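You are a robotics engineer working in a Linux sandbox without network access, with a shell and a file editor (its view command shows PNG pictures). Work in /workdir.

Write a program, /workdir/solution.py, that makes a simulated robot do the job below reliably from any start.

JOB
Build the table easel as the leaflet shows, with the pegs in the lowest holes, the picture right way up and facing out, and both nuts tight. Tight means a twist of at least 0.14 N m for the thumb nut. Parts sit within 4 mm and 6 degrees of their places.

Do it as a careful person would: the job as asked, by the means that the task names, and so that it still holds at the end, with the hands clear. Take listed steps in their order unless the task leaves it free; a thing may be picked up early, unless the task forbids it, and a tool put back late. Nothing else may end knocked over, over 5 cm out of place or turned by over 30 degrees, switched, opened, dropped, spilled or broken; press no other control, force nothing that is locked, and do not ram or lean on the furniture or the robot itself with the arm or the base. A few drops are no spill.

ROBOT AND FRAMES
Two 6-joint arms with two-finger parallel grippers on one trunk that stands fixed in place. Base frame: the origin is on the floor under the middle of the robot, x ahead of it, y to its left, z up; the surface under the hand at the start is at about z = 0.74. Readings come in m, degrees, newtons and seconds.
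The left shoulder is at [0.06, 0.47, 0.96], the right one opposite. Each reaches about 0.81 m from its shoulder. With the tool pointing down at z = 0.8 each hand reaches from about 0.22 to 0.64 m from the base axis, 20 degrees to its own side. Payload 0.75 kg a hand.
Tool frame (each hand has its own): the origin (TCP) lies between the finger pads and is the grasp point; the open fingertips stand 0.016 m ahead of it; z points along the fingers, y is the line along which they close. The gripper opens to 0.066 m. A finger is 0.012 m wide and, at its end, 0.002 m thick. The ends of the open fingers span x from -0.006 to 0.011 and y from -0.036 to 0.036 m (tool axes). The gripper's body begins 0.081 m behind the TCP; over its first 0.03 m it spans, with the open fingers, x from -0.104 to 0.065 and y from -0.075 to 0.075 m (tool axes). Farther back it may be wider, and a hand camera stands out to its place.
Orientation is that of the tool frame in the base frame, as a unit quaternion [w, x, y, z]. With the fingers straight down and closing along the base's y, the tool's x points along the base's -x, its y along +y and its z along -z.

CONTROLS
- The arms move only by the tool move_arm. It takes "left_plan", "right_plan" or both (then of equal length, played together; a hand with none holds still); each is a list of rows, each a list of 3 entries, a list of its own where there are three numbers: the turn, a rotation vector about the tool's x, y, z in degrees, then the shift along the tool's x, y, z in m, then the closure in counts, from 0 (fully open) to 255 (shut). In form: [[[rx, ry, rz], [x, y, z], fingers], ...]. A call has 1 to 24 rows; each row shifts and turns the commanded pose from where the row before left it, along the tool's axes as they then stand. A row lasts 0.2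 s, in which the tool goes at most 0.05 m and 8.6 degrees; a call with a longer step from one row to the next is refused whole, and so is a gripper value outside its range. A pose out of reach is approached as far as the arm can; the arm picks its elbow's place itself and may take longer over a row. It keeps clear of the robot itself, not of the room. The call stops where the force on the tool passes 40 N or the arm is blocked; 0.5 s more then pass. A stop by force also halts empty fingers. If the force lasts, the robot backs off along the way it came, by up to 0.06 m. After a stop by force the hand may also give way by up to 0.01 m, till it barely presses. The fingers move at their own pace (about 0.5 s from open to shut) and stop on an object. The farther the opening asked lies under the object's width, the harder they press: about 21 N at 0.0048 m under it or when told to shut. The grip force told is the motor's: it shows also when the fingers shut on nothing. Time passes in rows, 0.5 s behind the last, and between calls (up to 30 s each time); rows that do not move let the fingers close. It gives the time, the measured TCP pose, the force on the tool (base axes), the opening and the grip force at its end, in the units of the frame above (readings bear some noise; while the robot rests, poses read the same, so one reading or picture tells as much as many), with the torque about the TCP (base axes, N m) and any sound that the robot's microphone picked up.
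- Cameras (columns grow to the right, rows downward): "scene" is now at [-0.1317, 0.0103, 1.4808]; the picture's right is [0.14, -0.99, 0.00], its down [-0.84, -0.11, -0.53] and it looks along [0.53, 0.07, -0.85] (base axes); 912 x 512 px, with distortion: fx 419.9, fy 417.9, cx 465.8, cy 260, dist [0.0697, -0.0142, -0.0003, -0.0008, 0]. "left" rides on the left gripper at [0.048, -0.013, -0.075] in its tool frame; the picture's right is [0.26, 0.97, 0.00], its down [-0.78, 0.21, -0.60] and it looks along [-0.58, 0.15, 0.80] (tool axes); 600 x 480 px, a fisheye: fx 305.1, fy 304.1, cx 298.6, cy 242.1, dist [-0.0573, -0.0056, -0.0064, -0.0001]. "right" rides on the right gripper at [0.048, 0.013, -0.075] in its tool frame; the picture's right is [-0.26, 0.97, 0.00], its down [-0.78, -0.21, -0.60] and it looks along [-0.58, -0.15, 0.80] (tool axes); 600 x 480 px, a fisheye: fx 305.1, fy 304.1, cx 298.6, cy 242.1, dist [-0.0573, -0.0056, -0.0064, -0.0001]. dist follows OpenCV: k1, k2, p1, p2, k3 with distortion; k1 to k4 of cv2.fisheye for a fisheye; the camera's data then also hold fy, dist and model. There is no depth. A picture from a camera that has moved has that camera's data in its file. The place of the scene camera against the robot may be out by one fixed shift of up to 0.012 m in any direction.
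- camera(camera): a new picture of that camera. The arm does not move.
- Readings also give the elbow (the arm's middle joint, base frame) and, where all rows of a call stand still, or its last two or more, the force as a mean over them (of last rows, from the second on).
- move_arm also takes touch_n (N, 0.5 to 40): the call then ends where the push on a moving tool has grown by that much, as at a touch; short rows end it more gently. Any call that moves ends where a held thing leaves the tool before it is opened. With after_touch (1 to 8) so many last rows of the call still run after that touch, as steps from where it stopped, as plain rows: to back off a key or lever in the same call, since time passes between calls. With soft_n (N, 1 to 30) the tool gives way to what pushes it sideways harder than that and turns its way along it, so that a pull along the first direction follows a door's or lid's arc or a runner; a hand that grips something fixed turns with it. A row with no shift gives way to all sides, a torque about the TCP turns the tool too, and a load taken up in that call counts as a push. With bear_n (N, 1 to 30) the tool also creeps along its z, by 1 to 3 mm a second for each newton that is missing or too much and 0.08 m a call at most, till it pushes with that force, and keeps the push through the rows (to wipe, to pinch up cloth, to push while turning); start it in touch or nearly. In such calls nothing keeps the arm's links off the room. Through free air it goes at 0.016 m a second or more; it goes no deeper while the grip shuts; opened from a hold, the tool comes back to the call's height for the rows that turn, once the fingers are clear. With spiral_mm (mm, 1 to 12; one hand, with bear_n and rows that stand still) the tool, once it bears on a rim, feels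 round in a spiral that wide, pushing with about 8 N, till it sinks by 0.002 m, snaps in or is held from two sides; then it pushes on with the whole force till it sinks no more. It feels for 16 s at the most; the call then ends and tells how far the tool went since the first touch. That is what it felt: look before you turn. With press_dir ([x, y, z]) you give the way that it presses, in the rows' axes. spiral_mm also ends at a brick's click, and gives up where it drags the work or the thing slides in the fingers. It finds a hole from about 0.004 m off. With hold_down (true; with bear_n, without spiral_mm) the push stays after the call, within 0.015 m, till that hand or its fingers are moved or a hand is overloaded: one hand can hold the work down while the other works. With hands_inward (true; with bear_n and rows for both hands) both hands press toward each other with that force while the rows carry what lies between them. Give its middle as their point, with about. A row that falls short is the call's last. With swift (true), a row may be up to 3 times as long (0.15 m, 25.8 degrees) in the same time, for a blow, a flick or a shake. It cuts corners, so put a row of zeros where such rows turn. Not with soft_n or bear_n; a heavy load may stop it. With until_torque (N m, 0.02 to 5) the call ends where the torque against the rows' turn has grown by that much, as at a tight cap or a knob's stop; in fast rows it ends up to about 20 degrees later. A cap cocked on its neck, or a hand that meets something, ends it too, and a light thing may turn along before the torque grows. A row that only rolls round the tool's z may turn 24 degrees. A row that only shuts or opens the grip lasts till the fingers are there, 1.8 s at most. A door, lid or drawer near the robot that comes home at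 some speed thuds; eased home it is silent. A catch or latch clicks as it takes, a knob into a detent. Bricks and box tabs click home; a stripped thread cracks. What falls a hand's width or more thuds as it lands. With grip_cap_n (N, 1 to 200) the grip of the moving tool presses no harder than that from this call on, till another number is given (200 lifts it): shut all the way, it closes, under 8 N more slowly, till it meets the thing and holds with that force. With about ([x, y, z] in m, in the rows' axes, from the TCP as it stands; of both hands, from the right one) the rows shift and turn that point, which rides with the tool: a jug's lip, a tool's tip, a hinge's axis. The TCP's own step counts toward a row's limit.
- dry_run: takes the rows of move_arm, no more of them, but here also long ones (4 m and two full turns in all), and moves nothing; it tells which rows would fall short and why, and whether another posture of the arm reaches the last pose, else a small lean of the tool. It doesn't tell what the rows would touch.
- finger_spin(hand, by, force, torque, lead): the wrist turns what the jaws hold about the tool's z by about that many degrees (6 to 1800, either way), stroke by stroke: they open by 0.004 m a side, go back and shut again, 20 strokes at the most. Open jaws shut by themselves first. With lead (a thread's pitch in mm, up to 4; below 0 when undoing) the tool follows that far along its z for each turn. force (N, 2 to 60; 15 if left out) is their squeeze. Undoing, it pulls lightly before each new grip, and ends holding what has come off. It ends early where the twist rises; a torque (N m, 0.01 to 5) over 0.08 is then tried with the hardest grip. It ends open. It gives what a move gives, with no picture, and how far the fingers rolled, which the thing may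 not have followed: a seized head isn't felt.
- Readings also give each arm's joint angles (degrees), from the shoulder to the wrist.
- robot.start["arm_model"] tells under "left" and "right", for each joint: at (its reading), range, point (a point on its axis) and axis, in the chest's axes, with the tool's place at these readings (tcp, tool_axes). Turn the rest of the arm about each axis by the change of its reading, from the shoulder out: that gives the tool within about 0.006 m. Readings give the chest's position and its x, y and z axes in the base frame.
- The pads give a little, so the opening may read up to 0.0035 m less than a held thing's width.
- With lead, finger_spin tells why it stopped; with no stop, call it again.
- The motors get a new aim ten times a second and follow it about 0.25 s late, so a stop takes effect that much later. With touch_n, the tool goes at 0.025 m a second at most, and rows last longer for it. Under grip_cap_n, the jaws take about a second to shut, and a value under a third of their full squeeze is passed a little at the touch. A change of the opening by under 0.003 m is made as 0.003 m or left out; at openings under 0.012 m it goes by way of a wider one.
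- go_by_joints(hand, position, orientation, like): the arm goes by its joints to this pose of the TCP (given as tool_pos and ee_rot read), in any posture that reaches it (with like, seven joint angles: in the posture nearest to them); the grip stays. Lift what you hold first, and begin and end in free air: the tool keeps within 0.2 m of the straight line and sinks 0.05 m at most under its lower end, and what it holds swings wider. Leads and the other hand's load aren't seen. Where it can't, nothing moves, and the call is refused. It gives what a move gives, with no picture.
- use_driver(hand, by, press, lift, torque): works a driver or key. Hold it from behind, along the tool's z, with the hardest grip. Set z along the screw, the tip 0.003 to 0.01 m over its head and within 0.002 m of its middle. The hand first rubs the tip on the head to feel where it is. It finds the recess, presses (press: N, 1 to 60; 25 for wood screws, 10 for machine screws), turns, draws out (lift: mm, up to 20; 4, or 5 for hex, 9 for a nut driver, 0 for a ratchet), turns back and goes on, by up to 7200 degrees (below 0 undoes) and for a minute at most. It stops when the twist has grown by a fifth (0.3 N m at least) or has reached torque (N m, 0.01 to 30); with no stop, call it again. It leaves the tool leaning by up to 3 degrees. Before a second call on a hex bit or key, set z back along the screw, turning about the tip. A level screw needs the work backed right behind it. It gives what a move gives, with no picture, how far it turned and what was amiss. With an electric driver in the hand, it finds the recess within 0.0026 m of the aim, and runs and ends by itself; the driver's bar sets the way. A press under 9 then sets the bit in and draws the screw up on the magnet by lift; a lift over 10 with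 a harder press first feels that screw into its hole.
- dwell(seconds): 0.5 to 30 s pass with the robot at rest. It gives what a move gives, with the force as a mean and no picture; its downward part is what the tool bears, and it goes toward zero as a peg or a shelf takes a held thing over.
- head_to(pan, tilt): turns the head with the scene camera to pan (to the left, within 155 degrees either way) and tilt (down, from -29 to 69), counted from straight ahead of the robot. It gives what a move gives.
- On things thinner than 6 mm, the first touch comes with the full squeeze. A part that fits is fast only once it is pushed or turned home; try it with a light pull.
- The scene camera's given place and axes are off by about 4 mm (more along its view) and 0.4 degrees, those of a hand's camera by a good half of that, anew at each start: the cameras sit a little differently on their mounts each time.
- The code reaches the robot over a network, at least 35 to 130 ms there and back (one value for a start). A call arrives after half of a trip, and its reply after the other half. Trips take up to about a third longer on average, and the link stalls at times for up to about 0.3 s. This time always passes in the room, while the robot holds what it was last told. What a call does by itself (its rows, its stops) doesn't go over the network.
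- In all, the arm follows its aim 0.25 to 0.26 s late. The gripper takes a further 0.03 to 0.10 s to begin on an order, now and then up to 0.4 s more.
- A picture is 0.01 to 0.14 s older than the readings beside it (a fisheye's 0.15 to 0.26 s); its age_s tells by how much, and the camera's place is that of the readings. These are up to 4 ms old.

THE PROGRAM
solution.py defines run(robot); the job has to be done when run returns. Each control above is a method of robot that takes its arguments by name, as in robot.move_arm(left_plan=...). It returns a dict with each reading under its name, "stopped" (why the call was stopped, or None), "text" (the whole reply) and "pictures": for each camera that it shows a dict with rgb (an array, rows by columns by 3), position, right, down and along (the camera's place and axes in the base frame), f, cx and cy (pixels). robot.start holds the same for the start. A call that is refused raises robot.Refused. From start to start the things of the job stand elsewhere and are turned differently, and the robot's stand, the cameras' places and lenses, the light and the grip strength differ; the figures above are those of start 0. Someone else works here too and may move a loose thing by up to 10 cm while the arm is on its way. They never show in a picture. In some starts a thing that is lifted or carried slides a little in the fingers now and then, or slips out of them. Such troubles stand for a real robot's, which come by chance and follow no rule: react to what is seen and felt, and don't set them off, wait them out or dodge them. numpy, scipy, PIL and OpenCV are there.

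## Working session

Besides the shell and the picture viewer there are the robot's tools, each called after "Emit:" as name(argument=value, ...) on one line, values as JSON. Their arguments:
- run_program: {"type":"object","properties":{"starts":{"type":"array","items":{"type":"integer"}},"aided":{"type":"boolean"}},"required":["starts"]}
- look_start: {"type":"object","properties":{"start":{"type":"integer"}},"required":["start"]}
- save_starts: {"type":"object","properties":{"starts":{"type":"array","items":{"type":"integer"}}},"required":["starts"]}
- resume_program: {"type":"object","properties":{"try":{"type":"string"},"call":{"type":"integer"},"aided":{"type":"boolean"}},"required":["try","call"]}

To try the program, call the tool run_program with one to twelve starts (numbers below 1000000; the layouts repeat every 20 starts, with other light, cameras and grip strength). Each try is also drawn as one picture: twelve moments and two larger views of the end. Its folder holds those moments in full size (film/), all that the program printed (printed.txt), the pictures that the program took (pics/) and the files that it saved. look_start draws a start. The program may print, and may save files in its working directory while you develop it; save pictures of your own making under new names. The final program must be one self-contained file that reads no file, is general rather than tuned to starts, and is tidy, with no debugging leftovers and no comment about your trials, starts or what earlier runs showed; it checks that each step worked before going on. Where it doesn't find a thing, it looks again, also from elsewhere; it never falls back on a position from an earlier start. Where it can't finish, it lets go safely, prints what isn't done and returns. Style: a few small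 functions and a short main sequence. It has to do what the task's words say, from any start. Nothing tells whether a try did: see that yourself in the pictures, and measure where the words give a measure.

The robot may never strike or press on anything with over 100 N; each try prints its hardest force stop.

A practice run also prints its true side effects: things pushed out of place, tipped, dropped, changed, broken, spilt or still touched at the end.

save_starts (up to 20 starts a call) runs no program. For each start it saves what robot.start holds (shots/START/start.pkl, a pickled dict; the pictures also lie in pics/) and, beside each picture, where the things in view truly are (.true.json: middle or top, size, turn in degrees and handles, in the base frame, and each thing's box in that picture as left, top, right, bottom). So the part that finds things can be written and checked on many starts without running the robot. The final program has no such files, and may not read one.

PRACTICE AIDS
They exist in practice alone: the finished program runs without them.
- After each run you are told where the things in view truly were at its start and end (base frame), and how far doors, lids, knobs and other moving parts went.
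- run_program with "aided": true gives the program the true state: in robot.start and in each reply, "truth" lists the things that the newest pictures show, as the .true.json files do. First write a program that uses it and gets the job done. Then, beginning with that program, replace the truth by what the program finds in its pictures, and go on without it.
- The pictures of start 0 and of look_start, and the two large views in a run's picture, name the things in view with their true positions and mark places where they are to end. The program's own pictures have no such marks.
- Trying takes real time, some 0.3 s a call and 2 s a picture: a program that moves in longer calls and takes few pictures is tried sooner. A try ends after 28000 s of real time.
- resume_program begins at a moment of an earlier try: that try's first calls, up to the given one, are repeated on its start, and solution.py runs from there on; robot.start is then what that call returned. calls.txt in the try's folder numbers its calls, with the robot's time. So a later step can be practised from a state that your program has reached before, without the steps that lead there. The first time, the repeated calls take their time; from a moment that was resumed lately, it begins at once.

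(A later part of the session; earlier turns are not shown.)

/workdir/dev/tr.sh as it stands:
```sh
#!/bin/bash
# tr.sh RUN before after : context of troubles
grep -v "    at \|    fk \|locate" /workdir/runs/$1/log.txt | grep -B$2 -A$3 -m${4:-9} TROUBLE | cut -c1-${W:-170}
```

```bash
cd /workdir/dev; W=200 ./tr.sh 026_start17 6 9; echo; W=200 ./tr.sh 026_start13 4 2; grep "final" ../runs/026_start1[47]/log.txt | cut -c16-150
```

```text
[560 910s]    seen 0.4 [-0.46 -1.83] [-0.7  -0.66 -1.03] base [35.41 -1.4  -0.44]
[565 916s] look ['l', 'r'] base 0.84 easel 0.96 up0 0.69 up1 0.68 canvas 0.88
[565 916s] final -0.4 [-0.01 -1.65 -0.  ] [-0.02  0.64 -0.95] base [35.33 -1.36 -0.04 -0.04  0.09 -0.51]
[565 916s] ===== clamp Mon Dec 28 09:18:15 2026 cpu 212 rss 304
[565 916s] plan clamp 12.969571479683907 [('right', array([ -8., -28.,   5.]), array([ 0. ,  0.7, -0.7]))]
[574 942s] look ['r'] clamp 0.32
[574 942s] TROUBLE it is not where it was
[590 974s] look ['l', 'r'] clamp 0.28
[599 996s] look ['r'] 
[604 1004s] look ['r'] 
[604 1004s] plan clamp 25.51556164330696 [('right', array([ -8., -15.,   4.]), array([ 0.,  0., -1.])), ('left', array([-8., 27.,  6.]), array([ 0. , -1. , -0.3]))]
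[609 1035s] look ['r'] clamp 0.98
[612 1038s] look ['r'] clamp 0.98
[618 1046s] look ['r'] clamp 0.97
[630 1075s] look ['l', 'r'] clamp 0.87
[634 1078s] look ['l', 'r'] clamp 0.85
--
[1108 1880s] look ['r'] base 0.60 easel 0.91 up0 0.57 up1 0.69 nut0 0.89
[1114 1887s] stroke 200 w 26.3 err [-0.51  0.47  0.38] [ 1.58 -1.37  0.02] twist 0.52 32.5 h 0.15 base [35.66 -1.25 -0.34]
[1118 1893s] ===== nut1 Mon Dec 28 09:40:31 2026 cpu 335 rss 304
[1118 1893s] plan nut1 17.131951020650234 [('left', array([-0., -3.,  8.]), array([-0. , -0.7, -0.7]))]
[1126 1911s] look ['l'] nut1 0.90
[1127 1914s] !! stopped in row 8 (left hand): the force on the tool passed its limit at 46 N (the readings are from after the stop); the commanded pose is now the measured one ['stopped in row 8 (left
[1127 1914s] TROUBLE the left arm was stopped: stopped in row 8 (left hand): the force on the tool passed its limit at 46 N (the readings are from after the stop); the commanded pose is now the measur
[1145 1949s] look ['l', 'r'] nut1 0.89
[1145 1949s] plan nut1 14.855163943539242 [('left', array([0., 3., 8.]), array([ 0. ,  0.7, -0.7]))]
[1153 1966s] look ['l'] nut1 0.91
[1156 1969s] look ['l'] nut1 0.95
[1164 1978s] look ['l'] nut1 0.90
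[1175 2002s] look ['l', 'r'] base 0.76 easel 0.88 up0 0.78 up1 0.85 nut1 0.90
[1175 2002s]    seen 25.1 [-2.38  2.39] [0.83 0.94 0.62] base [35.05 -1.12 -0.67]
[1181 2007s] look ['l', 'r'] base 0.76 easel 0.86 up0 0.78 up1 0.89 nut1 0.83
[1181 2007s]    seen 11.9 [-0.21  0.9 ] [ 0.67 -0.54 -0.6 ] base [35.01 -1.3  -0.65]

[1093 1792s] look ['r'] base 0.60 easel 0.90 up0 0.85 up1 0.60 nut0 0.83
[1100 1804s] stroke 8 w 27.5 err [-0.11 -0.04 -0.28] [-0.24  0.45 -1.5 ] twist 0.22 7.5 h 0.64 base [32.53 -0.78  0.25]
[1107 1813s] look ['r'] base 0.60 easel 0.89 up0 0.81 up1 0.60 nut0 0.82
[1112 1824s] stroke 8 w 27.5 err [ 0.4  -0.09 -0.17] [  1.98  -0.13 -14.63] twist 0.25 8.2 h 0.30 base [32.99 -1.36  0.25]
[1114 1825s] TROUBLE the right arm does not reach
[1134 1862s] look ['l', 'r'] nut0 0.94
[1143 1883s] look ['r'] base 0.60 easel 0.91 up0 0.69 up1 0.73 nut0 0.81
rt14/log.txt:[117 238s] final 0.6 [ 0.28 -0.58  0.  ] [-0.71 -0.12  0.17] base [30.07 -0.96  0.09 -0.06  0.03  0.01]
rt14/log.txt:[179 323s] final 0.2 [-0.12 -0.35  0.  ] [ 0.13  0.73 -0.07] base [30.04  0.31  0.01 -0.05  0.    0.02]
rt14/log.txt:[242 419s] final 0.0 [-0.19 -0.22  0.  ] [ 0.    0.6  -0.53] base [30.03  0.24  0.03 -0.03  0.   -0.05]
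rt14/log.txt:[480 725s] final 0.7 [ 0.57 -1.43  0.  ] [-2.25 -2.51  1.61] base [46.04  0.72  0.12 -0.    0.01  3.54]
rt14/log.txt:[539 816s] final 0.7 [-0.03 -2.48  0.  ] [-4.17 -1.45  0.36] base [46.05  0.19  0.13 -0.01  0.02  3.55]
rt14/log.txt:[647 996s] final -0.2 [ 0.44 -0.02 -0.  ] [-0.05 -1.89 -0.02] base [45.97  0.63  0.09 -0.01  0.02  3.72]
rt14/log.txt:[703 1080s] final 0.9 [1.18 0.87 0.  ] [ 0.72  0.55 -0.04] base [46.15  0.13  0.07 -0.02  0.02  3.64]
rt14/log.txt:[794 1244s] final 0.2 [0.34 0.29 0.  ] [ 0.23 -0.1   0.  ] base [46.36 -0.29  0.06 -0.02  0.02  3.36]
rt14/log.txt:[876 1378s] final 0.3 [-0.21  0.07  0.  ] [0.21 0.2  0.48] base [46.19  0.26  0.06 -0.02  0.01  3.74]
rt14/log.txt:[926 1454s] final 6.1 [0.32 0.07 0.  ] [-0.13 -0.25  0.32] base [46.19  0.82  0.05 -0.02  0.01  3.51]
rt14/log.txt:[1299 2062s] final 6.1 [-0.67 -0.41 -0.  ] [-0.28 -0.2   0.49] base [46.56  0.03  0.03 -0.02  0.01  3.51]
rt17/log.txt:[117 231s] final 0.8 [ 0.03 -1.06 -0.  ] [-0.96  0.81  0.34] base [30.26 -0.47  0.1  -0.08  0.    0.03]
rt17/log.txt:[200 346s] final 0.0 [-0.06  0.23  0.  ] [0.18 0.65 0.36] base [30.06 -0.52 -0.02 -0.09  0.03 -0.04]
rt17/log.txt:[256 435s] final -0.0 [-0.3 -0.   0. ] [ 0.15  0.66 -0.2 ] base [29.9  -0.74  0.02 -0.09  0.03 -0.14]
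rt17/log.txt:[328 534s] final 0.7 [-0.89 -0.08  0.  ] [-0.59  0.11  7.54] base [31.76 -0.77  0.03 -0.05  0.04  0.31]
rt17/log.txt:[419 657s] final 1.2 [ 0.52 -1.62  0.  ] [-1.66 -2.03  0.56] base [35.44 -1.18  0.02 -0.04  0.09 -0.54]
rt17/log.txt:[519 839s] final 0.3 [ 0.79 -0.88  0.  ] [-0.08 -2.99  0.08] base [35.21 -0.3  -0.02 -0.04  0.09 -0.5 ]
rt17/log.txt:[565 916s] final -0.4 [-0.01 -1.65 -0.  ] [-0.02  0.64 -0.95] base [35.33 -1.36 -0.04 -0.04  0.09 -0.51]
rt17/log.txt:[686 1158s] final 0.1 [ 0.29 -0.37  0.  ] [ 0.06  0.38 -0.02] base [36.03 -1.14 -0.06 -0.04  0.08 -0.39]
rt17/log.txt:[740 1247s] final -0.7 [-0.07 -0.66 -0.  ] [-0.13  0.5   0.07] base [35.16 -0.95 -0.05 -0.04  0.08 -0.35]
rt17/log.txt:[821 1382s] final 6.0 [-0.01 -0.04 -0.  ] [ 0.29 -0.34 -0.49] base [35.67 -0.59 -0.05 -0.04  0.08 -0.38]
rt17/log.txt:[1194 2022s] final 6.1 [0.7  0.09 0.  ] [ 0.2  -0.69 -0.52] base [35.05 -1.26 -0.09 -0.04  0.07 -0.5 ]
```

```bash
cd /workdir/src; wc -l *.py; cat a_geo.py b_shapes.py
```

```text
  101 a_geo.py
   96 b_shapes.py
  245 c_see.py
  228 d_move.py
   88 e_world.py
  108 f_find.py
  105 g_plan.py
  131 h_hand.py
  185 i_fit.py
  121 j_nut.py
   69 k_main.py
 1477 total
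"""Builds the table easel with two arms.

Lengths are in mm and angles in degrees. Every part, link and camera is a Frame whose pose is
refined by matching its model's edges to the pictures; this also calibrates the arms.
"""
from collections import namedtuple
from contextlib import suppress
from functools import cached_property
from itertools import groupby, product

import cv2
import numpy as np
from scipy.spatial import ConvexHull
from scipy.spatial.transform import Rotation

inv, norm = np.linalg.inv, np.linalg.norm
X, Y, Z = np.eye(3)
RAD = np.pi / 180
rng = np.random.default_rng(0)


class Trouble(Exception):
    """A step did not work."""


# ---------------------------------------------------------------- geometry

def pose(shift=(0, 0, 0), spin=(0, 0, 0)):
    T = np.eye(4)
    T[:3, :3] = cv2.Rodrigues(np.asarray(spin, float) * RAD)[0]
    T[:3, 3] = shift
    return T


def turn(spin):
    return pose(spin=spin)


def spin_of(T):
    return Rotation.from_matrix(T[:3, :3]).as_rotvec() / RAD


def at(T, points):
    return np.asarray(points, float) @ T[:3, :3].T + T[:3, 3]


def unit(v):
    return v / norm(v, axis=-1, keepdims=True)


def aimed(origin, z, y):
    """The pose at origin with this z axis and a y axis as near as can be to the given one."""
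    T = pose(origin)
    z = unit(np.asarray(z, float))
    x = unit(np.cross(y, z))
    T[:3, :3] = np.c_[x, np.cross(z, x), z]
    return T


def line(A, B, pace):
    """Poses on the straight way from A to B, at most pace mm (or half as many degrees) apart."""
    spin, shift = spin_of(inv(A) @ B), B[:3, 3] - A[:3, 3]
    n = int(max(norm(shift), 2 * norm(spin)) / pace) + 1
    return [pose(shift * k / n) @ A @ turn(spin * k / n) for k in range(1, n + 1)]


# ---------------------------------------------------------------- kinematics

LINKS = [((0, 0, 0), Z), ((0, 0, 0), Y), ((59.55, 0, 300), Y), ((0, 0, 300), Z), ((0, 0, 0), Y), ((0, 0, 199.7), Z)]
LOW, HIGH = np.array([[-120, -60, 8, -168, 10, -168], [120, 66, 150, 168, 121, 168]], float)


def chain(shoulder, q):
    """The poses of an arm's six links; the last is the tool."""
    poses = [shoulder]
    for (offset, axis), angle in zip(LINKS, q):
        poses.append(poses[-1] @ pose(offset, axis * angle))
    return poses[1:]


def jacobian(poses, point):
    """How a point of the tool shifts, and how the tool turns, with each joint."""
    axes = np.array([T[:3, :3] @ axis for T, (_, axis) in zip(poses, LINKS)])
    return np.cross(axes, [point - T[:3, 3] for T in poses]).T * RAD, axes.T


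def inverse(T):
    """Joint angles (elbow up, wrist unflipped) for a tool pose in the shoulder's frame, or None."""
    (upper, _), (fore, _), (hand, _) = LINKS[2], LINKS[3], LINKS[5]
    wrist, a, b = T[:3, 3] - hand[2] * T[:3, 2], norm(upper), fore[2]
    cosine = (wrist @ wrist - a * a - b * b) / (2 * a * b)
    if abs(cosine) > 1:
        return None
    bend, crank = np.arccos(cosine), np.arctan2(upper[0], upper[2])
    lean = np.arctan2(np.hypot(*wrist[:2]), wrist[2]) - np.arctan2(b * np.sin(bend), a + b * cosine)
    q = np.array([np.arctan2(wrist[1], wrist[0]), lean - crank, bend + crank]) / RAD
    R = (turn(Z * q[0]) @ turn(Y * (q[1] + q[2]))).T @ T
    wrist = np.arctan2([R[1, 2], np.hypot(R[0, 2], R[1, 2]), R[2, 1]], [R[0, 2], R[2, 2], -R[2, 0]])
    return np.r_[q, wrist / RAD]


# ---------------------------------------------------------------- shapes

def box(x, y, z):
    return np.array(list(product(x, y, z)), float)


def ring(radius, z, n=24):
    angle = (np.arange(n) + 0.5) * 2 * np.pi / n
    return np.c_[radius * np.cos(angle), radius * np.sin(angle), np.full(n, z)]


def drum(radius, z0, z1, n=24):
    return np.vstack([ring(radius, z0, n), ring(radius, z1, n)])


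def square(side, z):
    return ring(side / 2 ** 0.5, z, 4)


def pair(points, y=60):
    return [points + Y * y, points - Y * y]


class Shape:
    """Convex solids and the outlines of their holes, sampled along the edges. Of a black shape only the contour shows."""

    def __init__(self, solids, holes=(), spacing=3.0, black=False):
        self.solids, self.black, edges = [], black, []
        for corners in solids:
            hull = ConvexHull(corners)
            self.solids.append(np.unique(hull.equations.round(4), axis=0))
            for f, g in ((f, g) for f, row in enumerate(hull.neighbors) for g in row if g > f):
                ends = corners[np.intersect1d(hull.simplices[f], hull.simplices[g])]
                if hull.equations[f, :3] @ hull.equations[g, :3] < 0.999:
                    edges.append((*ends, *hull.equations[[f, g], :3], 0))
        for rim in holes:
            normal = unit(np.cross(rim[1] - rim[0], rim[2] - rim[1]))
            edges += [(a, b, normal, normal, 1) for a, b in zip(rim, np.roll(rim, 1, 0))]
        samples = []
        for a, b, left, right, hole in edges:
            n = max(1, round(norm(b - a) * (1 + hole) / spacing))
            samples += [(a + (b - a) * (k + 0.5) / n, unit(b - a), left, right, X * hole) for k in range(n)]
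        self.points, self.along, self.left, self.right, hole = np.array(samples).transpose(1, 0, 2)
        self.hole = hole[:, 0] > 0
        self.rounded = ((self.left * self.right).sum(1) > 0.8) & ~self.hole | black
        self.bare = sum((self.points @ s[:, :3].T + s[:, 3]).max(1) < 0.2 for s in self.solids) == 1
        self.corners = np.vstack(solids)
        self.probes = np.vstack([self.points[::2], self.corners])
        self.middle = (self.corners.min(0) + self.corners.max(0)) / 2

    def outline(self, eye):
        """Which samples lie on an edge that faces the eye."""
        sight = unit(eye - self.points)
        a, b = (sight * self.left).sum(1), (sight * self.right).sum(1)
        return self.bare & np.where(self.rounded, a * b < 0, np.maximum(a, b) > 0.02 + 0.23 * self.hole)


def finger(side, levels):
    """A piece of a finger from its cross sections (z, x range, y range)."""
    return np.vstack([box(x, np.multiply(y, side), [z]) for z, x, y in levels])


BEAM = pose((16.3, 0, 51.4), Y * 8)
MORTISE_DEPTH, PEG_HOLE, SHOULDER, STUD_TIP = 37.1, 66.8, 250.4, 272.0
BASE = Shape(pair(box((-115, 115), (-10, 10), (0, 29.3)), 100.2)
             + [box((-110, -50), (-90.2, 90.2), (2, 20.7)), box((85.6, 110), (-90.2, 90.2), (4.5, 23.4)),
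                at(BEAM, box((-20, 20), (-90.2, 90.2), (-45.5, 0)))],
             [ring(23.4, 20.7) - X * 80] + [at(BEAM, rim) for rim in pair(square(16.9, 0))])
UPRIGHT = Shape([np.vstack([square(16, 0), square(16, 238.4), square(9.6, SHOULDER)]), drum(2.9, SHOULDER, STUD_TIP, 12)],
                [at(pose(Z * (PEG_HOLE + 25 * k), Y * face), ring(3.2, 8, 12)) for k in range(3) for face in (90, -90)])
PEG = Shape([np.vstack([drum(7.2, 0, 18), drum(8, 0.8, 17.2)]), np.vstack([drum(2.95, -24.2, 0, 12), ring(2.15, -25, 12)])],
            spacing=2, black=True)
LEDGE = Shape([box((-36.8, 16.2), (-105, 105), (0, 16)), box((-36.8, -30.4), (-105, 105), (16, 25))],
              pair(square(17.5, 16)) + pair(square(17.5, 0)[::-1]))
CLAMP = Shape([box((-33, 16), (-85, 85), (0, 13.5)), box((-33, -27), (-85, 85), (-6.5, 0))],
              pair(square(17.5, 13.5)) + pair(square(17.5, 0)[::-1]))
RAIL = Shape([box((-11, 11), (-80, 80), (0, 12))], pair(ring(4.2, 12, 12)) + pair(ring(4.2, 0, 12)[::-1]))
CANVAS = Shape([box((-7.5, 7.5), (-89, 89), (0, 127))])
NUT = Shape([drum(13.9, 5, 15), drum(8.1, 0, 5)], [ring(3.25, 15, 12), ring(3.25, 0, 12)[::-1]], spacing=2)
POT = Shape([np.vstack([ring(21.1, 0), ring(23.3, 46)])])
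BOARD = Shape([box((-160, 160), (-400, 400), (-9, 0)), box((37, 53), (265, 365), (0.5, 40))]
              + [box((x - 6, x + 6), (145, 235), (0.5, 12)) for x in (60, -80)]
              + [box((x - 3.8, x + 3.8), (-325, -205), (0.5, 14)) for x in (112.3, 137.7)]
              + [rest - Y * 265 for rest in pair(box((45.7, 74.3), (-6, 6), (0.5, 9)), 35)], spacing=5)
TIP, KNUCKLE = (16.4, (-1.4, 9.1), (0, 0.6)), (-38, (-20.2, 19.7), (5.1, 25.3))
FINGERS = [Shape([finger(side, [TIP, KNUCKLE])]) for side in (1, -1)]
KNUCKLES = [Shape([finger(side, [KNUCKLE, (-46, (-24, 27), (5, 28)), (-60, (-26, 29), (6, 28))]),
                   finger(side, [(-60, (-18, 20), (5.5, 26)), (-74, (-18, 20), (5.5, 26))])], spacing=8) for side in (1, -1)]
PALM = Shape([box((-24, 27), (-76, 76), (-106, -74)), drum(38, -232, -106, 8),
              np.vstack([box([-90], (-28, 28), [-91]), box([-108], (-28, 28), (-108, -125)),
                         box((-75, -25), (-28, 28), [-142]), box([-25], (-28, 28), [-106])])], spacing=10)
STALK = Shape([box((27, 64), (-11, 11), (-94, -68))], spacing=8)
UPPER_ARM = Shape([box((-30, 60), (-30, 30), (0, 320))], spacing=20)
FOREARM = Shape([box((-28, 28), (-32, 32), (0, 300))], spacing=15)
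```

```bash
cd /workdir/src; cat c_see.py
```

```text
# ---------------------------------------------------------------- estimation

BLURS = (6, 3.5, 2, 1.2)


class Frame:
    """A pose relative to a parent. All frames share one vector of errors and its covariance."""
    every, error, cov = [], np.zeros(0), np.zeros((0, 0))

    def __init__(self, parent, nominal, sigma=0, shape=None):
        self.slot, self.shape = slice(len(Frame.error), len(Frame.error) + 6), shape
        Frame.every.append(self)
        Frame.error, Frame.cov = np.pad(Frame.error, (0, 6)), np.pad(Frame.cov, (0, 6))
        self.put(parent, nominal, sigma)

    def put(self, parent, nominal, sigma):
        self.parent, self.nominal = parent, nominal
        self.forget(0, sigma)

    def lay(self, parent, nominal, sigma):
        """The same, with sigma along the parent's axes and about the shape's middle."""
        self.put(parent, nominal, 0)
        back, middle = nominal[:3, :3].T, self.shape.middle
        root = np.block([[back, np.cross(middle, back.T).T * RAD], [np.zeros((3, 3)), back]]) * sigma
        Frame.cov[self.slot, self.slot] = root @ root.T

    def rebase(self):
        """Takes the present estimate as the nominal pose."""
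        self.nominal = self.nominal @ self.offset
        Frame.error[self.slot] = 0

    def forget(self, kept, sigma=0):
        """Keeps only this share of what is known about the frame's error."""
        kept = np.ones(6) * kept
        Frame.error[self.slot] *= kept
        Frame.cov[self.slot] *= kept[:, None]
        Frame.cov[:, self.slot] *= kept
        self.loosen(np.sqrt(1 - kept ** 2) * sigma)

    def loosen(self, sigma):
        Frame.cov[self.slot, self.slot] += np.diag(np.ones(6) * np.square(sigma))

    @property
    def offset(self):
        return pose(*Frame.error[self.slot].reshape(2, 3))

    @property
    def T(self):
        return (self.parent.T if self.parent else np.eye(4)) @ self.nominal @ self.offset

    def lever(self):
        """The frame's shift (at the world's origin) and spin for a unit of each error."""
        lever = self.parent.lever() if self.parent else np.zeros((6, len(Frame.error)))
        R, origin = self.T[:3, :3], self.T[:3, 3]
        lever[:, self.slot] = np.block([[R, np.cross(origin, R.T).T * RAD], [np.zeros((3, 3)), R]])
        return lever


def planes(placed):
    """The faces of (shape, pose) pairs in the world, and where each solid's faces begin."""
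    solids = [faces @ inv(T) for shape, T in placed for faces in shape.solids]
    return np.vstack(solids).astype(np.float32), np.cumsum([0] + [len(s) for s in solids[:-1]])


def hidden(points, eye, faces, starts):
    """Which points have a solid between them and the eye."""
    a = (faces @ np.r_[eye, 1] + 0.4)[:, None].astype(np.float32)
    b = faces[:, :3] @ points.T.astype(np.float32) + faces[:, 3:] + 0.4
    crossing = a / (a - b + 1e-9)
    enter = np.maximum.reduceat(np.where(a > 0, np.where(b < 0, crossing, 2), 0), starts)
    leave = np.minimum.reduceat(np.where((a <= 0) & (b > 0), crossing, 1), starts)
    return (enter < leave).any(0)


def camera_pose(picture):
    return aimed(np.multiply(picture["position"], 1000), picture["along"], picture["down"])


class View:
    """A picture, with the camera that took it and the robot's links that may block it."""

    def __init__(self, picture, eye, blockers):
        self.picture, self.eye, self.blockers, self.fixed = picture, eye, blockers, None
        self.size = np.array(picture["rgb"].shape[1::-1])

    @cached_property
    def image(self):
        return cv2.GaussianBlur((self.picture["rgb"].astype(np.float32) / 255) ** 1.8, (0, 0), 0.7)

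    @cached_property
    def ridges(self):
        """For each blur and each of eight directions, how much stronger the edges are than around them."""
        gx, gy = (cv2.Sobel(self.image ** 0.6, -1, *order) / 8 for order in ((1, 0), (0, 1)))
        xx, xy, yy = (np.einsum("ijk,ijk->ij", a, b) for a, b in ((gx, gx), (gx, gy), (gy, gy)))
        angles, maps = np.arange(8, dtype=np.float32) * np.pi / 8, {}
        rises = [np.sqrt(abs(xx * c * c + 2 * xy * c * s + yy * s * s)) for c, s in zip(np.cos(angles), np.sin(angles))]
        for blur in BLURS:
            smooth = [cv2.GaussianBlur(250 * rise / (rise + 0.03), (0, 0), blur) for rise in rises]
            maps[blur] = np.stack([(m - cv2.blur(m, (int(5 * blur) * 2 + 1,) * 2)).clip(-127, 127).astype(np.int8) for m in smooth])
        return maps

    def fix(self):
        """Keeps the view usable after the arms have moved."""
        self.fixed = self.eye.T, [(link.shape, link.T) for link in self.blockers]
        return self

    @property
    def T(self):
        return self.fixed[0] if self.fixed else self.eye.T

    def project(self, points):
        p, (x, y, z) = self.picture, np.moveaxis(at(inv(self.T), points), -1, 0)
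        d, r = p["dist"], np.hypot(x, y) + 1e-9
        angle = np.minimum(np.arctan2(r, z), 1.3)
        if p.get("model") == "fisheye":
            scale = angle * np.polyval([*d[::-1], 1], angle ** 2) / r
        else:
            scale = np.tan(angle) * np.polyval([d[4], d[1], d[0], 1], np.tan(angle) ** 2) / r
        return np.stack([p["f"] * x * scale + p["cx"], p["fy"] * y * scale + p["cy"]], -1)

    def shows(self, points, others):
        """Which points are in the picture and not hidden by the robot or the other (shape, pose) pairs."""
        pixels, T = self.project(points), self.T
        ok = ((pixels > 4) & (pixels < self.size - 5)).all(1) & (unit(points - T[:3, 3]) @ T[:3, 2] > 0.55)
        links = self.fixed[1] if self.fixed else [(link.shape, link.T) for link in self.blockers]
        ok[ok] = ~hidden(points[ok], T[:3, 3], *planes(links + others))
        return ok

    def edges(self, bodies, scene):
        """For each body in view, the indices of its visible edge samples. A black one does not show before the robot."""
        others, found = [(body.shape, body.T) for body in scene], {}
        facing = [np.flatnonzero(body.shape.outline(at(inv(body.T), self.T[:3, 3]))) for body in bodies]
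        shown = self.shows(np.vstack([at(b.T, b.shape.points[k]) for b, k in zip(bodies, facing)]), others)
        for body, k, ok in zip(bodies, facing, np.split(shown, np.cumsum([len(k) for k in facing]))):
            if body.shape.black:
                ok &= self.shows(1.6 * at(body.T, body.shape.points[k]) - 0.6 * self.T[:3, 3], [])
            if ok.sum() > 4:
                found[body] = k[ok]
        return found

    def predict(self, body, k):
        """Pixels of edge samples, the edges' normals, and how the pixels move with the errors."""
        T = body.T
        points = at(T, body.shape.points[k])
        pixels = self.project(points)
        slope = np.stack([self.project(points + 0.01 * axis) - pixels for axis in (X, Y, Z)], 2) * 100
        normals = unit(np.einsum("nij,nj->ni", slope, body.shape.along[k] @ T[:3, :3].T))[:, ::-1] * (1, -1)
        lever = body.lever() - (0 if self.fixed else self.eye.lever())
        return pixels, normals, np.concatenate([slope, np.cross(points[:, None], slope) * RAD], 2), lever

    def nearest_edges(self, pixels, normals, reach):
        """How far along each normal the nearest edge lies, and how clear it is (0 to 1)."""
        across, colours = np.arange(-reach - 1.5, reach + 2)[:, None] * normals[:, None], 0
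        for aside in (-1.2, 0, 1.2):
            spots = ((pixels + aside * normals[:, ::-1] * (1, -1))[:, None] + across).astype(np.float32)
            colours = colours + cv2.remap(self.image, spots, None, cv2.INTER_LINEAR, borderMode=cv2.BORDER_REPLICATE) / 3
        rise = norm(np.diff(colours, axis=1), axis=2)
        a, b, c = rise[:, :-2], rise[:, 1:-1], rise[:, 2:]
        offset = np.arange(-reach, reach + 1) + np.clip(0.5 * (a - c) / np.minimum(a - 2 * b + c, -1e-6), -0.5, 0.5)
        contrast = b / (colours[:, 1:-2] + colours[:, 2:-1] + 0.01).mean(2) ** 0.45
        clear = np.where((b >= a) & (b > c) & (contrast > 0.013), contrast / (contrast + 0.045), 0)
        best = np.arange(len(pixels)), (clear * np.exp(-(offset / reach) ** 2)).argmax(1)
        return offset[best], clear[best]

    def edge_strength(self, pixels, normals, blur):
        """How much the edges across these normals stand out at these pixels."""
        direction = np.rint(np.arctan2(normals[..., 1], normals[..., 0]) / np.pi * 8).astype(int) % 8
        u, v = (np.rint(pixels[..., k].clip(0, self.size[k] - 1)).astype(np.int16) for k in (0, 1))
        return self.ridges[blur][direction, v, u]


def search(views, bodies, scene):
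    """Sets the errors to the random draw that best lays the bodies' edges on those in the pictures."""
    prior, basis = Frame.error.copy(), None
    for blur in BLURS + BLURS[-1:]:
        samples = []
        for view in views:
            found = view.edges(bodies, scene)
            share = 350 / len(views) / max(1, sum(map(len, found.values())))
            for body, k in found.items():
                pixels, normals, slope, lever = view.predict(body, rng.permutation(k)[:int(len(k) * share) + 1])
                samples.append((view, pixels, normals, slope @ lever))
        if not samples:
            return
        if basis is None:
            variance, axes = np.linalg.eigh(Frame.cov)
            root, motion = axes * np.sqrt(variance.clip(0)), np.vstack([s[3] for s in samples])
            _, spread, axes = np.linalg.svd(np.vstack(motion @ root) / len(motion) ** 0.5, full_matrices=False)
            if spread[0] < 1.2:
                return
            basis, spread = root @ axes[spread > 0.4].T, spread[spread > 0.4]
            draws, best = np.zeros((1, len(spread))), 0
        if blur > 2 and blur > spread[0]:
            continue
        jitter = 1.1 if len(draws) == 1 else np.minimum(0.4, 1.3 * blur / spread) * rng.uniform(0.2, 1, (2000, 1))
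        noise = rng.normal(size=(8000 if len(draws) == 1 else 2000, len(spread))) * jitter
        draws = np.vstack([draws, draws[rng.integers(len(draws), size=len(noise))] + noise])
        steps = (draws - best).astype(np.float32)
        score = sum(view.edge_strength(np.float32(pixels) + np.tensordot(steps, np.float32(motion @ basis), (1, 2)), normals, blur).sum(1)
                    for view, pixels, normals, motion in samples)
        draws = draws[np.argsort(0.004 * score.max() * (draws ** 2).sum(1) - score)[:20]]
        best = draws[0]
        Frame.error = prior + basis @ best


def fit(views, bodies, scene):
    """Updates all frames from the pictures. Gives each body's share of matched edges and their number."""
    prior = Frame.error.copy()
    search(views, bodies, scene)
    for reach in (4, 3, 2, 2):
        info, pull, tally = 0 * Frame.cov, 0 * prior, {body: np.zeros(2) for body in bodies}
        for view in views:
            for body, k in view.edges(bodies, scene).items():
                pixels, normals, slope, lever = view.predict(body, k)
                miss, clear = view.nearest_edges(pixels, normals, reach)
                matched = (abs(miss) < reach / 2) & (clear > 0)
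                tally[body] += matched.sum(), len(k)
                weight = clear / (1 + (3 * miss / reach) ** 2) * (matched.mean() > 0.3)
                weight *= min(1, 30 / (weight.sum() + 1e-9)) / (reach / 4) ** 2
                rows = np.einsum("ni,nij->nj", normals, slope)
                info += lever.T @ (rows.T * weight @ rows) @ lever
                pull += lever.T @ (rows.T @ (weight * miss))
        cov = np.linalg.solve(np.eye(len(prior)) + Frame.cov @ info, Frame.cov)
        Frame.error = prior + cov @ (pull + info @ (Frame.error - prior))
    Frame.cov = (cov + cov.T) / 2
    return {body: (hits / max(n, 1), n) for body, (hits, n) in tally.items()}


def refit(views, bodies, scene, doubts):
    """Fits bodies whose frames may have moved by these sigmas or, if that fits clearly better, by some times more.
    Gives their matched share; a poor match changes nothing."""
    start, results = (Frame.error.copy(), Frame.cov.copy()), []
    for scale in (1, 3, 8):
        Frame.error, Frame.cov = map(np.copy, start)
        for frame, sigma in doubts:
            frame.loosen(np.multiply(sigma, scale))
        prior = Frame.error.copy(), Frame.cov.copy()
        shares, counts = np.transpose(list(fit(views, bodies, scene).values()))
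        share = (shares @ counts + 6) / (counts.sum() + 10)
        if scale == 1 or share > 0.68:
            results.append((share - 0.04 * scale ** 0.5, share, (Frame.error, Frame.cov) if share > 0.45 else prior))
        if share > 0.76 or not doubts:
            break
    _, share, (Frame.error, Frame.cov) = max(results, key=lambda result: result[0])
    return share
```

```bash
cd /workdir/src; cat d_move.py e_world.py
```

```text
# ---------------------------------------------------------------- the arms

WOBBLE = (0.6, 0.6, 0.6, 0.12, 0.12, 0.12)
SWING = np.array([9, 9, 7, 4, 5, 3])
OPEN, PAD = 66.0, np.array([3.8, 0, 16.4])


class Obstacles:
    """A snapshot of (shape, pose) pairs to keep clear of."""

    def __init__(self, placed):
        self.faces, self.starts = planes(placed)
        self.points = np.vstack([at(T, shape.probes) for shape, T in placed]).astype(np.float32)

    def gap(self, placed):
        """The least distance to these (shape, pose) pairs, up to 30 mm."""
        points = np.vstack([at(T, shape.probes) for shape, T in placed]).astype(np.float32)
        near = self.points[((self.points > points.min(0) - 30) & (self.points < points.max(0) + 30)).all(1)]
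        return min(np.maximum.reduceat(faces[:, :3] @ spots.T + faces[:, 3:], starts).min(initial=30)
                   for spots, (faces, starts) in ((points, (self.faces, self.starts)), (near, planes(placed))))


def slack(q):
    """How many degrees the joints are from their limits and the palm from the forearm. A straight elbow is unsteady."""
    return min((q - LOW).min(), (HIGH - q).min(), HIGH[4] + 25 * np.cos(q[5] * RAD) - q[4], (q[2] - 14) / 5)


class Arm:
    def __init__(self, cell, name, side):
        self.cell, self.name, self.side = cell, name, side
        self.mount = pose((60, 470 * side, 960))
        self.links = [Frame(None, self.mount, (5, 5, 2, 0.1, 0.1, 0))]
        for (_, axis), sigma, shape in zip(LINKS, (1.5, 0.8, 0.8, 4, 2, 2), (None, UPPER_ARM, FOREARM, None, None, None)):
            self.links.append(Frame(self.links[-1], pose(), np.r_[0, 0, 0, axis * sigma], shape))
        self.hand = Frame(self.links[-1], pose(), WOBBLE, PALM)
        self.jaws = [Frame(self.hand, pose(), 0, shape) for shape in FINGERS + KNUCKLES]
        self.bulk = [self.links[2], self.links[3], self.hand] + self.jaws
        self.q, self.held, self.opening, self.trim = np.zeros(6), None, OPEN, np.zeros((2, 6))
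        self.strained = False
        self.read(cell.robot.start)
        seat = inv(self.hand.T) @ camera_pose(cell.robot.start["pictures"][name])
        self.eye = Frame(self.hand, seat, (2.5, 2.5, 2.5, 0.25, 0.25, 0.25))
        self.clasp = Frame(self.hand, pose(PAD - Z * 5))
        self.stalk = Frame(self.hand, pose(Y * seat[1, 3]), 0, STALK)

    def read(self, reply):
        """Takes over the readings; the tool's position refines the rounded joint angles."""
        self.angles = reply[self.name + "_joint angles"]
        q = np.delete(self.angles, 2) * np.where([1, 0, 0, 1, 0, 1], -self.side, 1)
        poses = chain(self.mount, q)
        J, miss = jacobian(poses, poses[-1][:3, 3])[0], np.multiply(reply[self.name + "_tool_pos"], 1000) - poses[-1][:3, 3]
        q = q + J.T @ np.linalg.solve(J @ J.T + 20 * np.eye(3), miss)
        self.hand.forget(np.exp(-norm(q - self.q) / 40), WOBBLE)
        self.q, self.width = q, reply[self.name + "_grip_width"] * 1000
        self.squeeze, self.torque = reply[self.name + "_grip_force"], reply[self.name + "_wrist_torque"]
        for link, (offset, axis), angle in zip(self.links[1:], LINKS, q):
            link.nominal = pose(offset, axis * angle)
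        for jaw, side in zip(self.jaws, (1, -1, 1, -1)):
            jaw.nominal = pose(Y * side * self.width / 2)

    @property
    def bias(self):
        """What the joints' true angles have over their readings."""
        return np.array([Frame.error[link.slot][3:].sum() for link in self.links[1:]])

    def solve(self, T):
        """The joint readings at which the tool truly has this pose, or None."""
        q = inverse(inv(self.links[0].T) @ T @ inv(self.hand.offset))
        return None if q is None or slack(q - self.bias) < 0 else q - self.bias

    def tool(self, q):
        return chain(self.links[0].T, q + self.bias)[-1] @ self.hand.offset

    def grasper(self, T, width):
        """The (shape, pose) pairs of the hand at this pose and opening."""
        jaws = [(jaw.shape, T @ pose(Y * side * width / 2)) for jaw, side in zip(self.jaws, (1, -1, 1, -1))]
        return [(PALM, T), (STALK, T @ self.stalk.nominal)] + jaws

    def body(self, q, width, load=None):
        """The same with the forearm, at these readings, and with a load given in the tool's frame."""
        poses = chain(self.links[0].T, q + self.bias)
        T = poses[-1] @ self.hand.offset
        return [(FOREARM, poses[2])] + self.grasper(T, width) + ([(load[0], T @ load[1])] if load else [])

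    @property
    def load(self):
        return self.held and (self.held.shape, inv(self.hand.T) @ self.held.T)

    def lead(self, q, way):
        """How far the aim has to lie ahead of joints that move this way, for their sag and friction."""
        poses = chain(pose(), q * (0, 1, 1, 1, 1, 1))
        weight = 0.008 * poses[2][0, 3] + 0.011 * at(poses[5], -Z * 140)[0]
        sag = np.array([0, -0.15 * weight, -0.1, 0, 0, 0])
        friction = np.array([0.15, 0.15 + 0.17 * abs(weight), 0.4, 0.25, 0.25, 0.25])
        return sag + self.trim[0] + way * (friction + self.trim[1])

    def anchor(self):
        """Commands the present pose outright, so that the aim from which the rows count is known."""
        T = chain(self.mount, self.q + self.lead(self.q, np.zeros(6)))[-1]
        position, (x, y, z, w) = T[:3, 3].round(1), Rotation.from_matrix(T[:3, :3]).as_quat().round(4)
        self.aim = pose(position, Rotation.from_quat([x, y, z, w]).as_rotvec() / RAD)
        with suppress(self.cell.robot.Refused):
            self.cell.note(self.cell.robot.go_by_joints(hand=self.name, position=(position / 1000).tolist(),
                                                        orientation=[w, x, y, z], like=self.angles))

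    def rows_to(self, q, way):
        """Rows that bring the aim there; they are rounded as the robot rounds them."""
        goal, rows = chain(self.mount, q + self.lead(q, way))[-1], []
        step = inv(self.aim) @ goal
        for left in range(int(max(norm(step[:3, 3]) / 45, norm(spin_of(step)) / 8)) + 1, 0, -1):
            step = inv(self.aim) @ goal
            spin, shift = (spin_of(step) / left).round(2), (step[:3, 3] / left).round(1)
            self.aim = self.aim @ pose(shift, spin)
            rows.append([spin.tolist(), (shift / 1000).tolist(), self.closure])
        return rows

    @property
    def closure(self):
        return int(np.clip(round(255 * (1 - self.opening / OPEN)), 0, 255))

    def send(self, rows, **options):
        for first in range(0, len(rows), 24):
            reply = self.cell.note(self.cell.robot.move_arm(**{self.name + "_plan": rows[first:first + 24]}, **options))
            if reply["stopped"] or "now the measured" in reply["text"]:
                self.aim = chain(self.mount, self.q)[-1]
                raise Trouble(f"the {self.name} arm was stopped: {reply['stopped']}")

    def drive(self, path, learn=False):
        """Follows joint waypoints, one for each row. With learn, the way is free and the miss trims the lead."""
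        rows, last, way = [], self.q, np.zeros(6)
        for q in path:
            moving = abs(q - last) * SWING > 0.3
            new = np.where(moving, np.sign(q - last), way)
            if len(path) > 1 and new[1] != way[1]:
                rows += self.rows_to(last, new)
            last, way = np.where(moving, q, last), new
            rows += self.rows_to(last, way)
        self.strained = True
        self.send(rows)
        if learn:
            miss = np.clip(last - self.q, -0.6, 0.6) * 0.2
            self.trim = np.clip(self.trim * 0.97 + [miss * abs(way), miss * way], -0.8, 0.8)

    def follow(self, poses, learn=False):
        path = [self.solve(T) for T in poses]
        if any(q is None for q in path):
            raise Trouble(f"the {self.name} arm does not reach")
        self.drive(path, learn)

    def slide(self, T, pace=8, learn=False):
        self.follow(line(self.hand.T, T, pace), learn)

    def nudge(self, T, point, learn=False):
        """A short move of this point of the tool. The shoulder sticks and slips, so the other joints stand in for it."""
        q = self.solve(T)
        if q is None or norm(at(T, point) - at(self.hand.T, point)) > 12:
            return self.slide(T, learn=learn)
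        poses = chain(self.mount, q)
        shift, spin = jacobian(poses, at(poses[-1], point))
        J = np.vstack([shift, spin * 0.3])
        spared = np.insert(np.linalg.lstsq(np.delete(J, 1, 1), J[:, 1], rcond=None)[0], 1, -1) * (q[1] - self.q[1])
        self.drive([q + spared * (norm(spin @ spared) < 1 and abs(spared).max() < 3)], learn)

    def settle(self, T, point, within, tries=6):
        """Moves the tool through free air till this point of it is where the pose would have it."""
        for _ in range(tries):
            if norm(at(self.hand.T, point) - at(T, point)) < within and norm(spin_of(inv(T) @ self.hand.T)) < 1.2:
                return
            self.nudge(T, point, learn=True)

    def rest(self):
        """Takes the strain off the joints, so that they do not creep."""
        if self.strained:
            self.strained = False
            self.send(self.rows_to(self.q, np.zeros(6)))

    def grip(self, opening, force=200):
        self.opening = opening
        self.send([[[0, 0, 0], [0, 0, 0], self.closure]], grip_cap_n=force)

    def hold(self, part, grasp):
        """Takes the part as gripped. The pads centre and square it; only along them may it be off the planned grasp."""
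        miss, self.held = inv(self.clasp.nominal) @ inv(self.hand.T) @ part.T @ grasp @ self.clasp.nominal, part
        self.clasp.forget(0, (0.3, 0.3, 0.3, 0.6, 0.3, 0.6))
        part.put(self.clasp, pose(miss[:3, 3] * (1, 0, 1), spin_of(miss) * Y) @ inv(grasp @ self.clasp.nominal), 0)

    def route(self, goal):
        """Joint waypoints of a free way to the goal, from two random trees."""
        obstacles, load = self.cell.obstacles(self, self.held), self.load
        ends = [(q, obstacles.gap(self.body(q, self.width, load))) for q in (self.q, goal)]

        def free(a, b):
            for q in rng.permutation(np.linspace(a, b, int(norm((b - a) * SWING) / 14) + 2)[1:]):
                margin = min([16] + [gap - 2 + norm((q - end) * SWING) / 12 for end, gap in ends])
                if slack(q) < min(0, slack(self.q)) or obstacles.gap(self.body(q, self.width, load)) < margin:
                    return False
            return True

        trees, path = ([[self.q]], [[goal]]), [self.q, goal] if free(self.q, goal) else None
        for attempt in range(0 if path else 600):
            own, other = trees[attempt % 2], trees[1 - attempt % 2]
            stem = own[rng.integers(len(own))]
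            q = stem[-1] + rng.random() * 0.5 * (other[0][0] - stem[-1]) + rng.normal((0, -40, -20, 0, 0, 0), 70) / SWING
            if free(stem[-1], q):
                own.append(stem + [q])
                twig = min(other, key=lambda t: norm((t[-1] - q) * SWING))
                if free(q, twig[-1]):
                    path = (own[-1] + twig[::-1])[::-1 if attempt % 2 else 1]
                    break
        if not path:
            raise Trouble(f"no free way for the {self.name} arm")
        for k in range(len(path) - 2, 0, -1):
            if free(path[k - 1], path[k + 1]):
                del path[k]
        return path

    def travel(self, goal):
        if goal is None:
            raise Trouble(f"the {self.name} arm does not reach")
        path, pace = self.route(goal), 22 if self.held else 32
        self.drive([q for a, b in zip(path, path[1:]) for q in np.linspace(a, b, int(norm((b - a) * SWING) / pace) + 2)[1:]])
        self.drive([goal], learn=True)

    def visit(self, goals):
        """Goes to the first of these postures to which there is a way."""
        for goal in goals[:4]:
            with suppress(Trouble):
                return self.travel(goal)
# ---------------------------------------------------------------- the work place

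PLATFORM = Shape([box((-200, 182), (-700, 700), (600, 835))] + pair(drum(85, 836, 930, 8) + X * 60, 470), spacing=25)
SURROUNDINGS = Shape([box((-200, 600), (-900, 700), (-60, -9)), box((205, 315), (-255, -115), (-9, 18)),
                      box((-200, 200), (-900, -470), (-9, 70)), box((-500, 600), (670, 800), (-9, 700)),
                      box((480, 600), (-900, 700), (-9, 700)), box((-100, 600), (-900, 700), (660, 700)),
                      np.vstack([box((180, 450), (-50, 520), [-9]), box((235, 450), (-50, 520), [265])])], spacing=25)
SNUG = (0.6, 0.6, 0.2, 0.2, 0.2, 0.3)


class Cell:
    """The robot and what it knows of the things before it."""

    def __init__(self, robot):
        self.robot, self.lenses = robot, robot.start["pictures"]
        self.left, self.right = self.arms = Arm(self, "left", 1), Arm(self, "right", -1)
        self.head = Frame(None, camera_pose(self.lenses["scene"]), (6, 6, 6, 0.35, 0.35, 0.35))
        self.platform = Frame(None, pose(), 0, PLATFORM)
        self.board = board = Frame(None, pose((420, 0, 749)), (70, 50, 1, 0, 0, 2), BOARD)
        self.base = Frame(board, pose(X * 30), SNUG, BASE)
        self.stand = Frame(self.base, BEAM @ pose(-Z * MORTISE_DEPTH))
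        self.uprights = [Frame(board, pose((125, y, 20), -Y * 90), 0.3, UPRIGHT) for y in (165, 215)]
        self.pegs = [Frame(board, pose((35.5, y, 27.8), -Y * 94), (0.4, 0.4, 0.6, 1, 1.5, 0), PEG) for y in (287, 343)]
        self.clamp = Frame(board, pose((-3.5, -265, 9.5)), SNUG, CLAMP)
        self.canvas = Frame(board, pose((125, -265, 0)), SNUG, CANVAS)
        self.scene = [board, self.base, self.clamp, self.canvas] + self.uprights + self.pegs
        self.ledge, self.rail, self.pot, *self.nuts = [Frame(board, pose(), 0, s) for s in (LEDGE, RAIL, POT, NUT, NUT)]
        self.taken_from, self.views = None, []

    def note(self, reply):
        for arm in self.arms:
            arm.read(reply)
        return reply

    @property
    def easel(self):
        return [part for part in self.scene if part.parent in (self.base, self.stand, *self.uprights)]

    @property
    def holder(self):
        return next((arm for arm in self.arms if arm.held), None)

    def other(self, arm):
        return self.right if arm is self.left else self.left

    def obstacles(self, arm, *ignored, also=()):
        """What this arm has to keep clear of; with no arm, only the things."""
        things = self.scene + [self.platform] + (self.other(arm).bulk + [self.other(arm).stalk] if arm else [])
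        return Obstacles([(t.shape, t.T) for t in things if t not in ignored] + [(SURROUNDINGS, self.board.T), *also])

    def view(self, arm=None):
        """A new picture from an arm's camera or from the head."""
        name = arm.name if arm else "scene"
        picture = self.robot.camera(camera=name)["pictures"][name]
        blockers = self.left.bulk + self.right.bulk + [a.stalk for a in self.arms if a is not arm] + [self.platform]
        return View(picture, arm.eye if arm else self.head, blockers)

    def look(self, arms, *groups):
        """Takes pictures with these arms; fits these (bodies, doubts) in turn, then all the other things."""
        for arm in arms:
            arm.rest()
        views = [self.view(arm) for arm in arms]
        shares = [refit(views, bodies, self.scene, doubts) for bodies, doubts in groups]
        fit(views, [b for b in self.scene if not any(b in bodies for bodies, _ in groups)], self.scene)
        self.views = [view.fix() for view in views]
        return shares

    def viewpoints(self, arm, point, distances, obstacles, margin, count):
        """Free postures from which the arm's camera has the point in the clear part of its picture."""
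        seat, found = inv(arm.hand.T) @ arm.eye.T, []
        sight = inv(aimed(seat[:3, 3], (-0.33, -seat[1, 3] / 130, 0.94), Y))
        for _ in range(150 * count):
            back = unit(rng.normal(size=3) * 0.8 + Z * 0.4 + unit(arm.mount[:3, 3] - point) * 0.7)
            q = arm.solve(aimed(point + back * rng.uniform(*distances), rng.normal(-back, 0.12), rng.normal(size=3)) @ sight)
            if back[2] > -0.1 and q is not None and slack(q) > 4 and obstacles.gap(arm.body(q, OPEN)) > margin:
                view = View(self.lenses[arm.name], None, None)
                view.fixed = arm.tool(q) @ seat, [p for p in arm.body(q, OPEN) if p[0] is not STALK] + [(b.shape, b.T) for b in self.other(arm).bulk]
                found.append((q, view))
                if len(found) == count:
                    break
        return found

    def park(self, arm):
        home = arm.solve(aimed((290, 490 * arm.side, 1010), (0.1, 0, -1), Y))
        if abs(arm.q - home).max() > 4:
            arm.travel(home)
```

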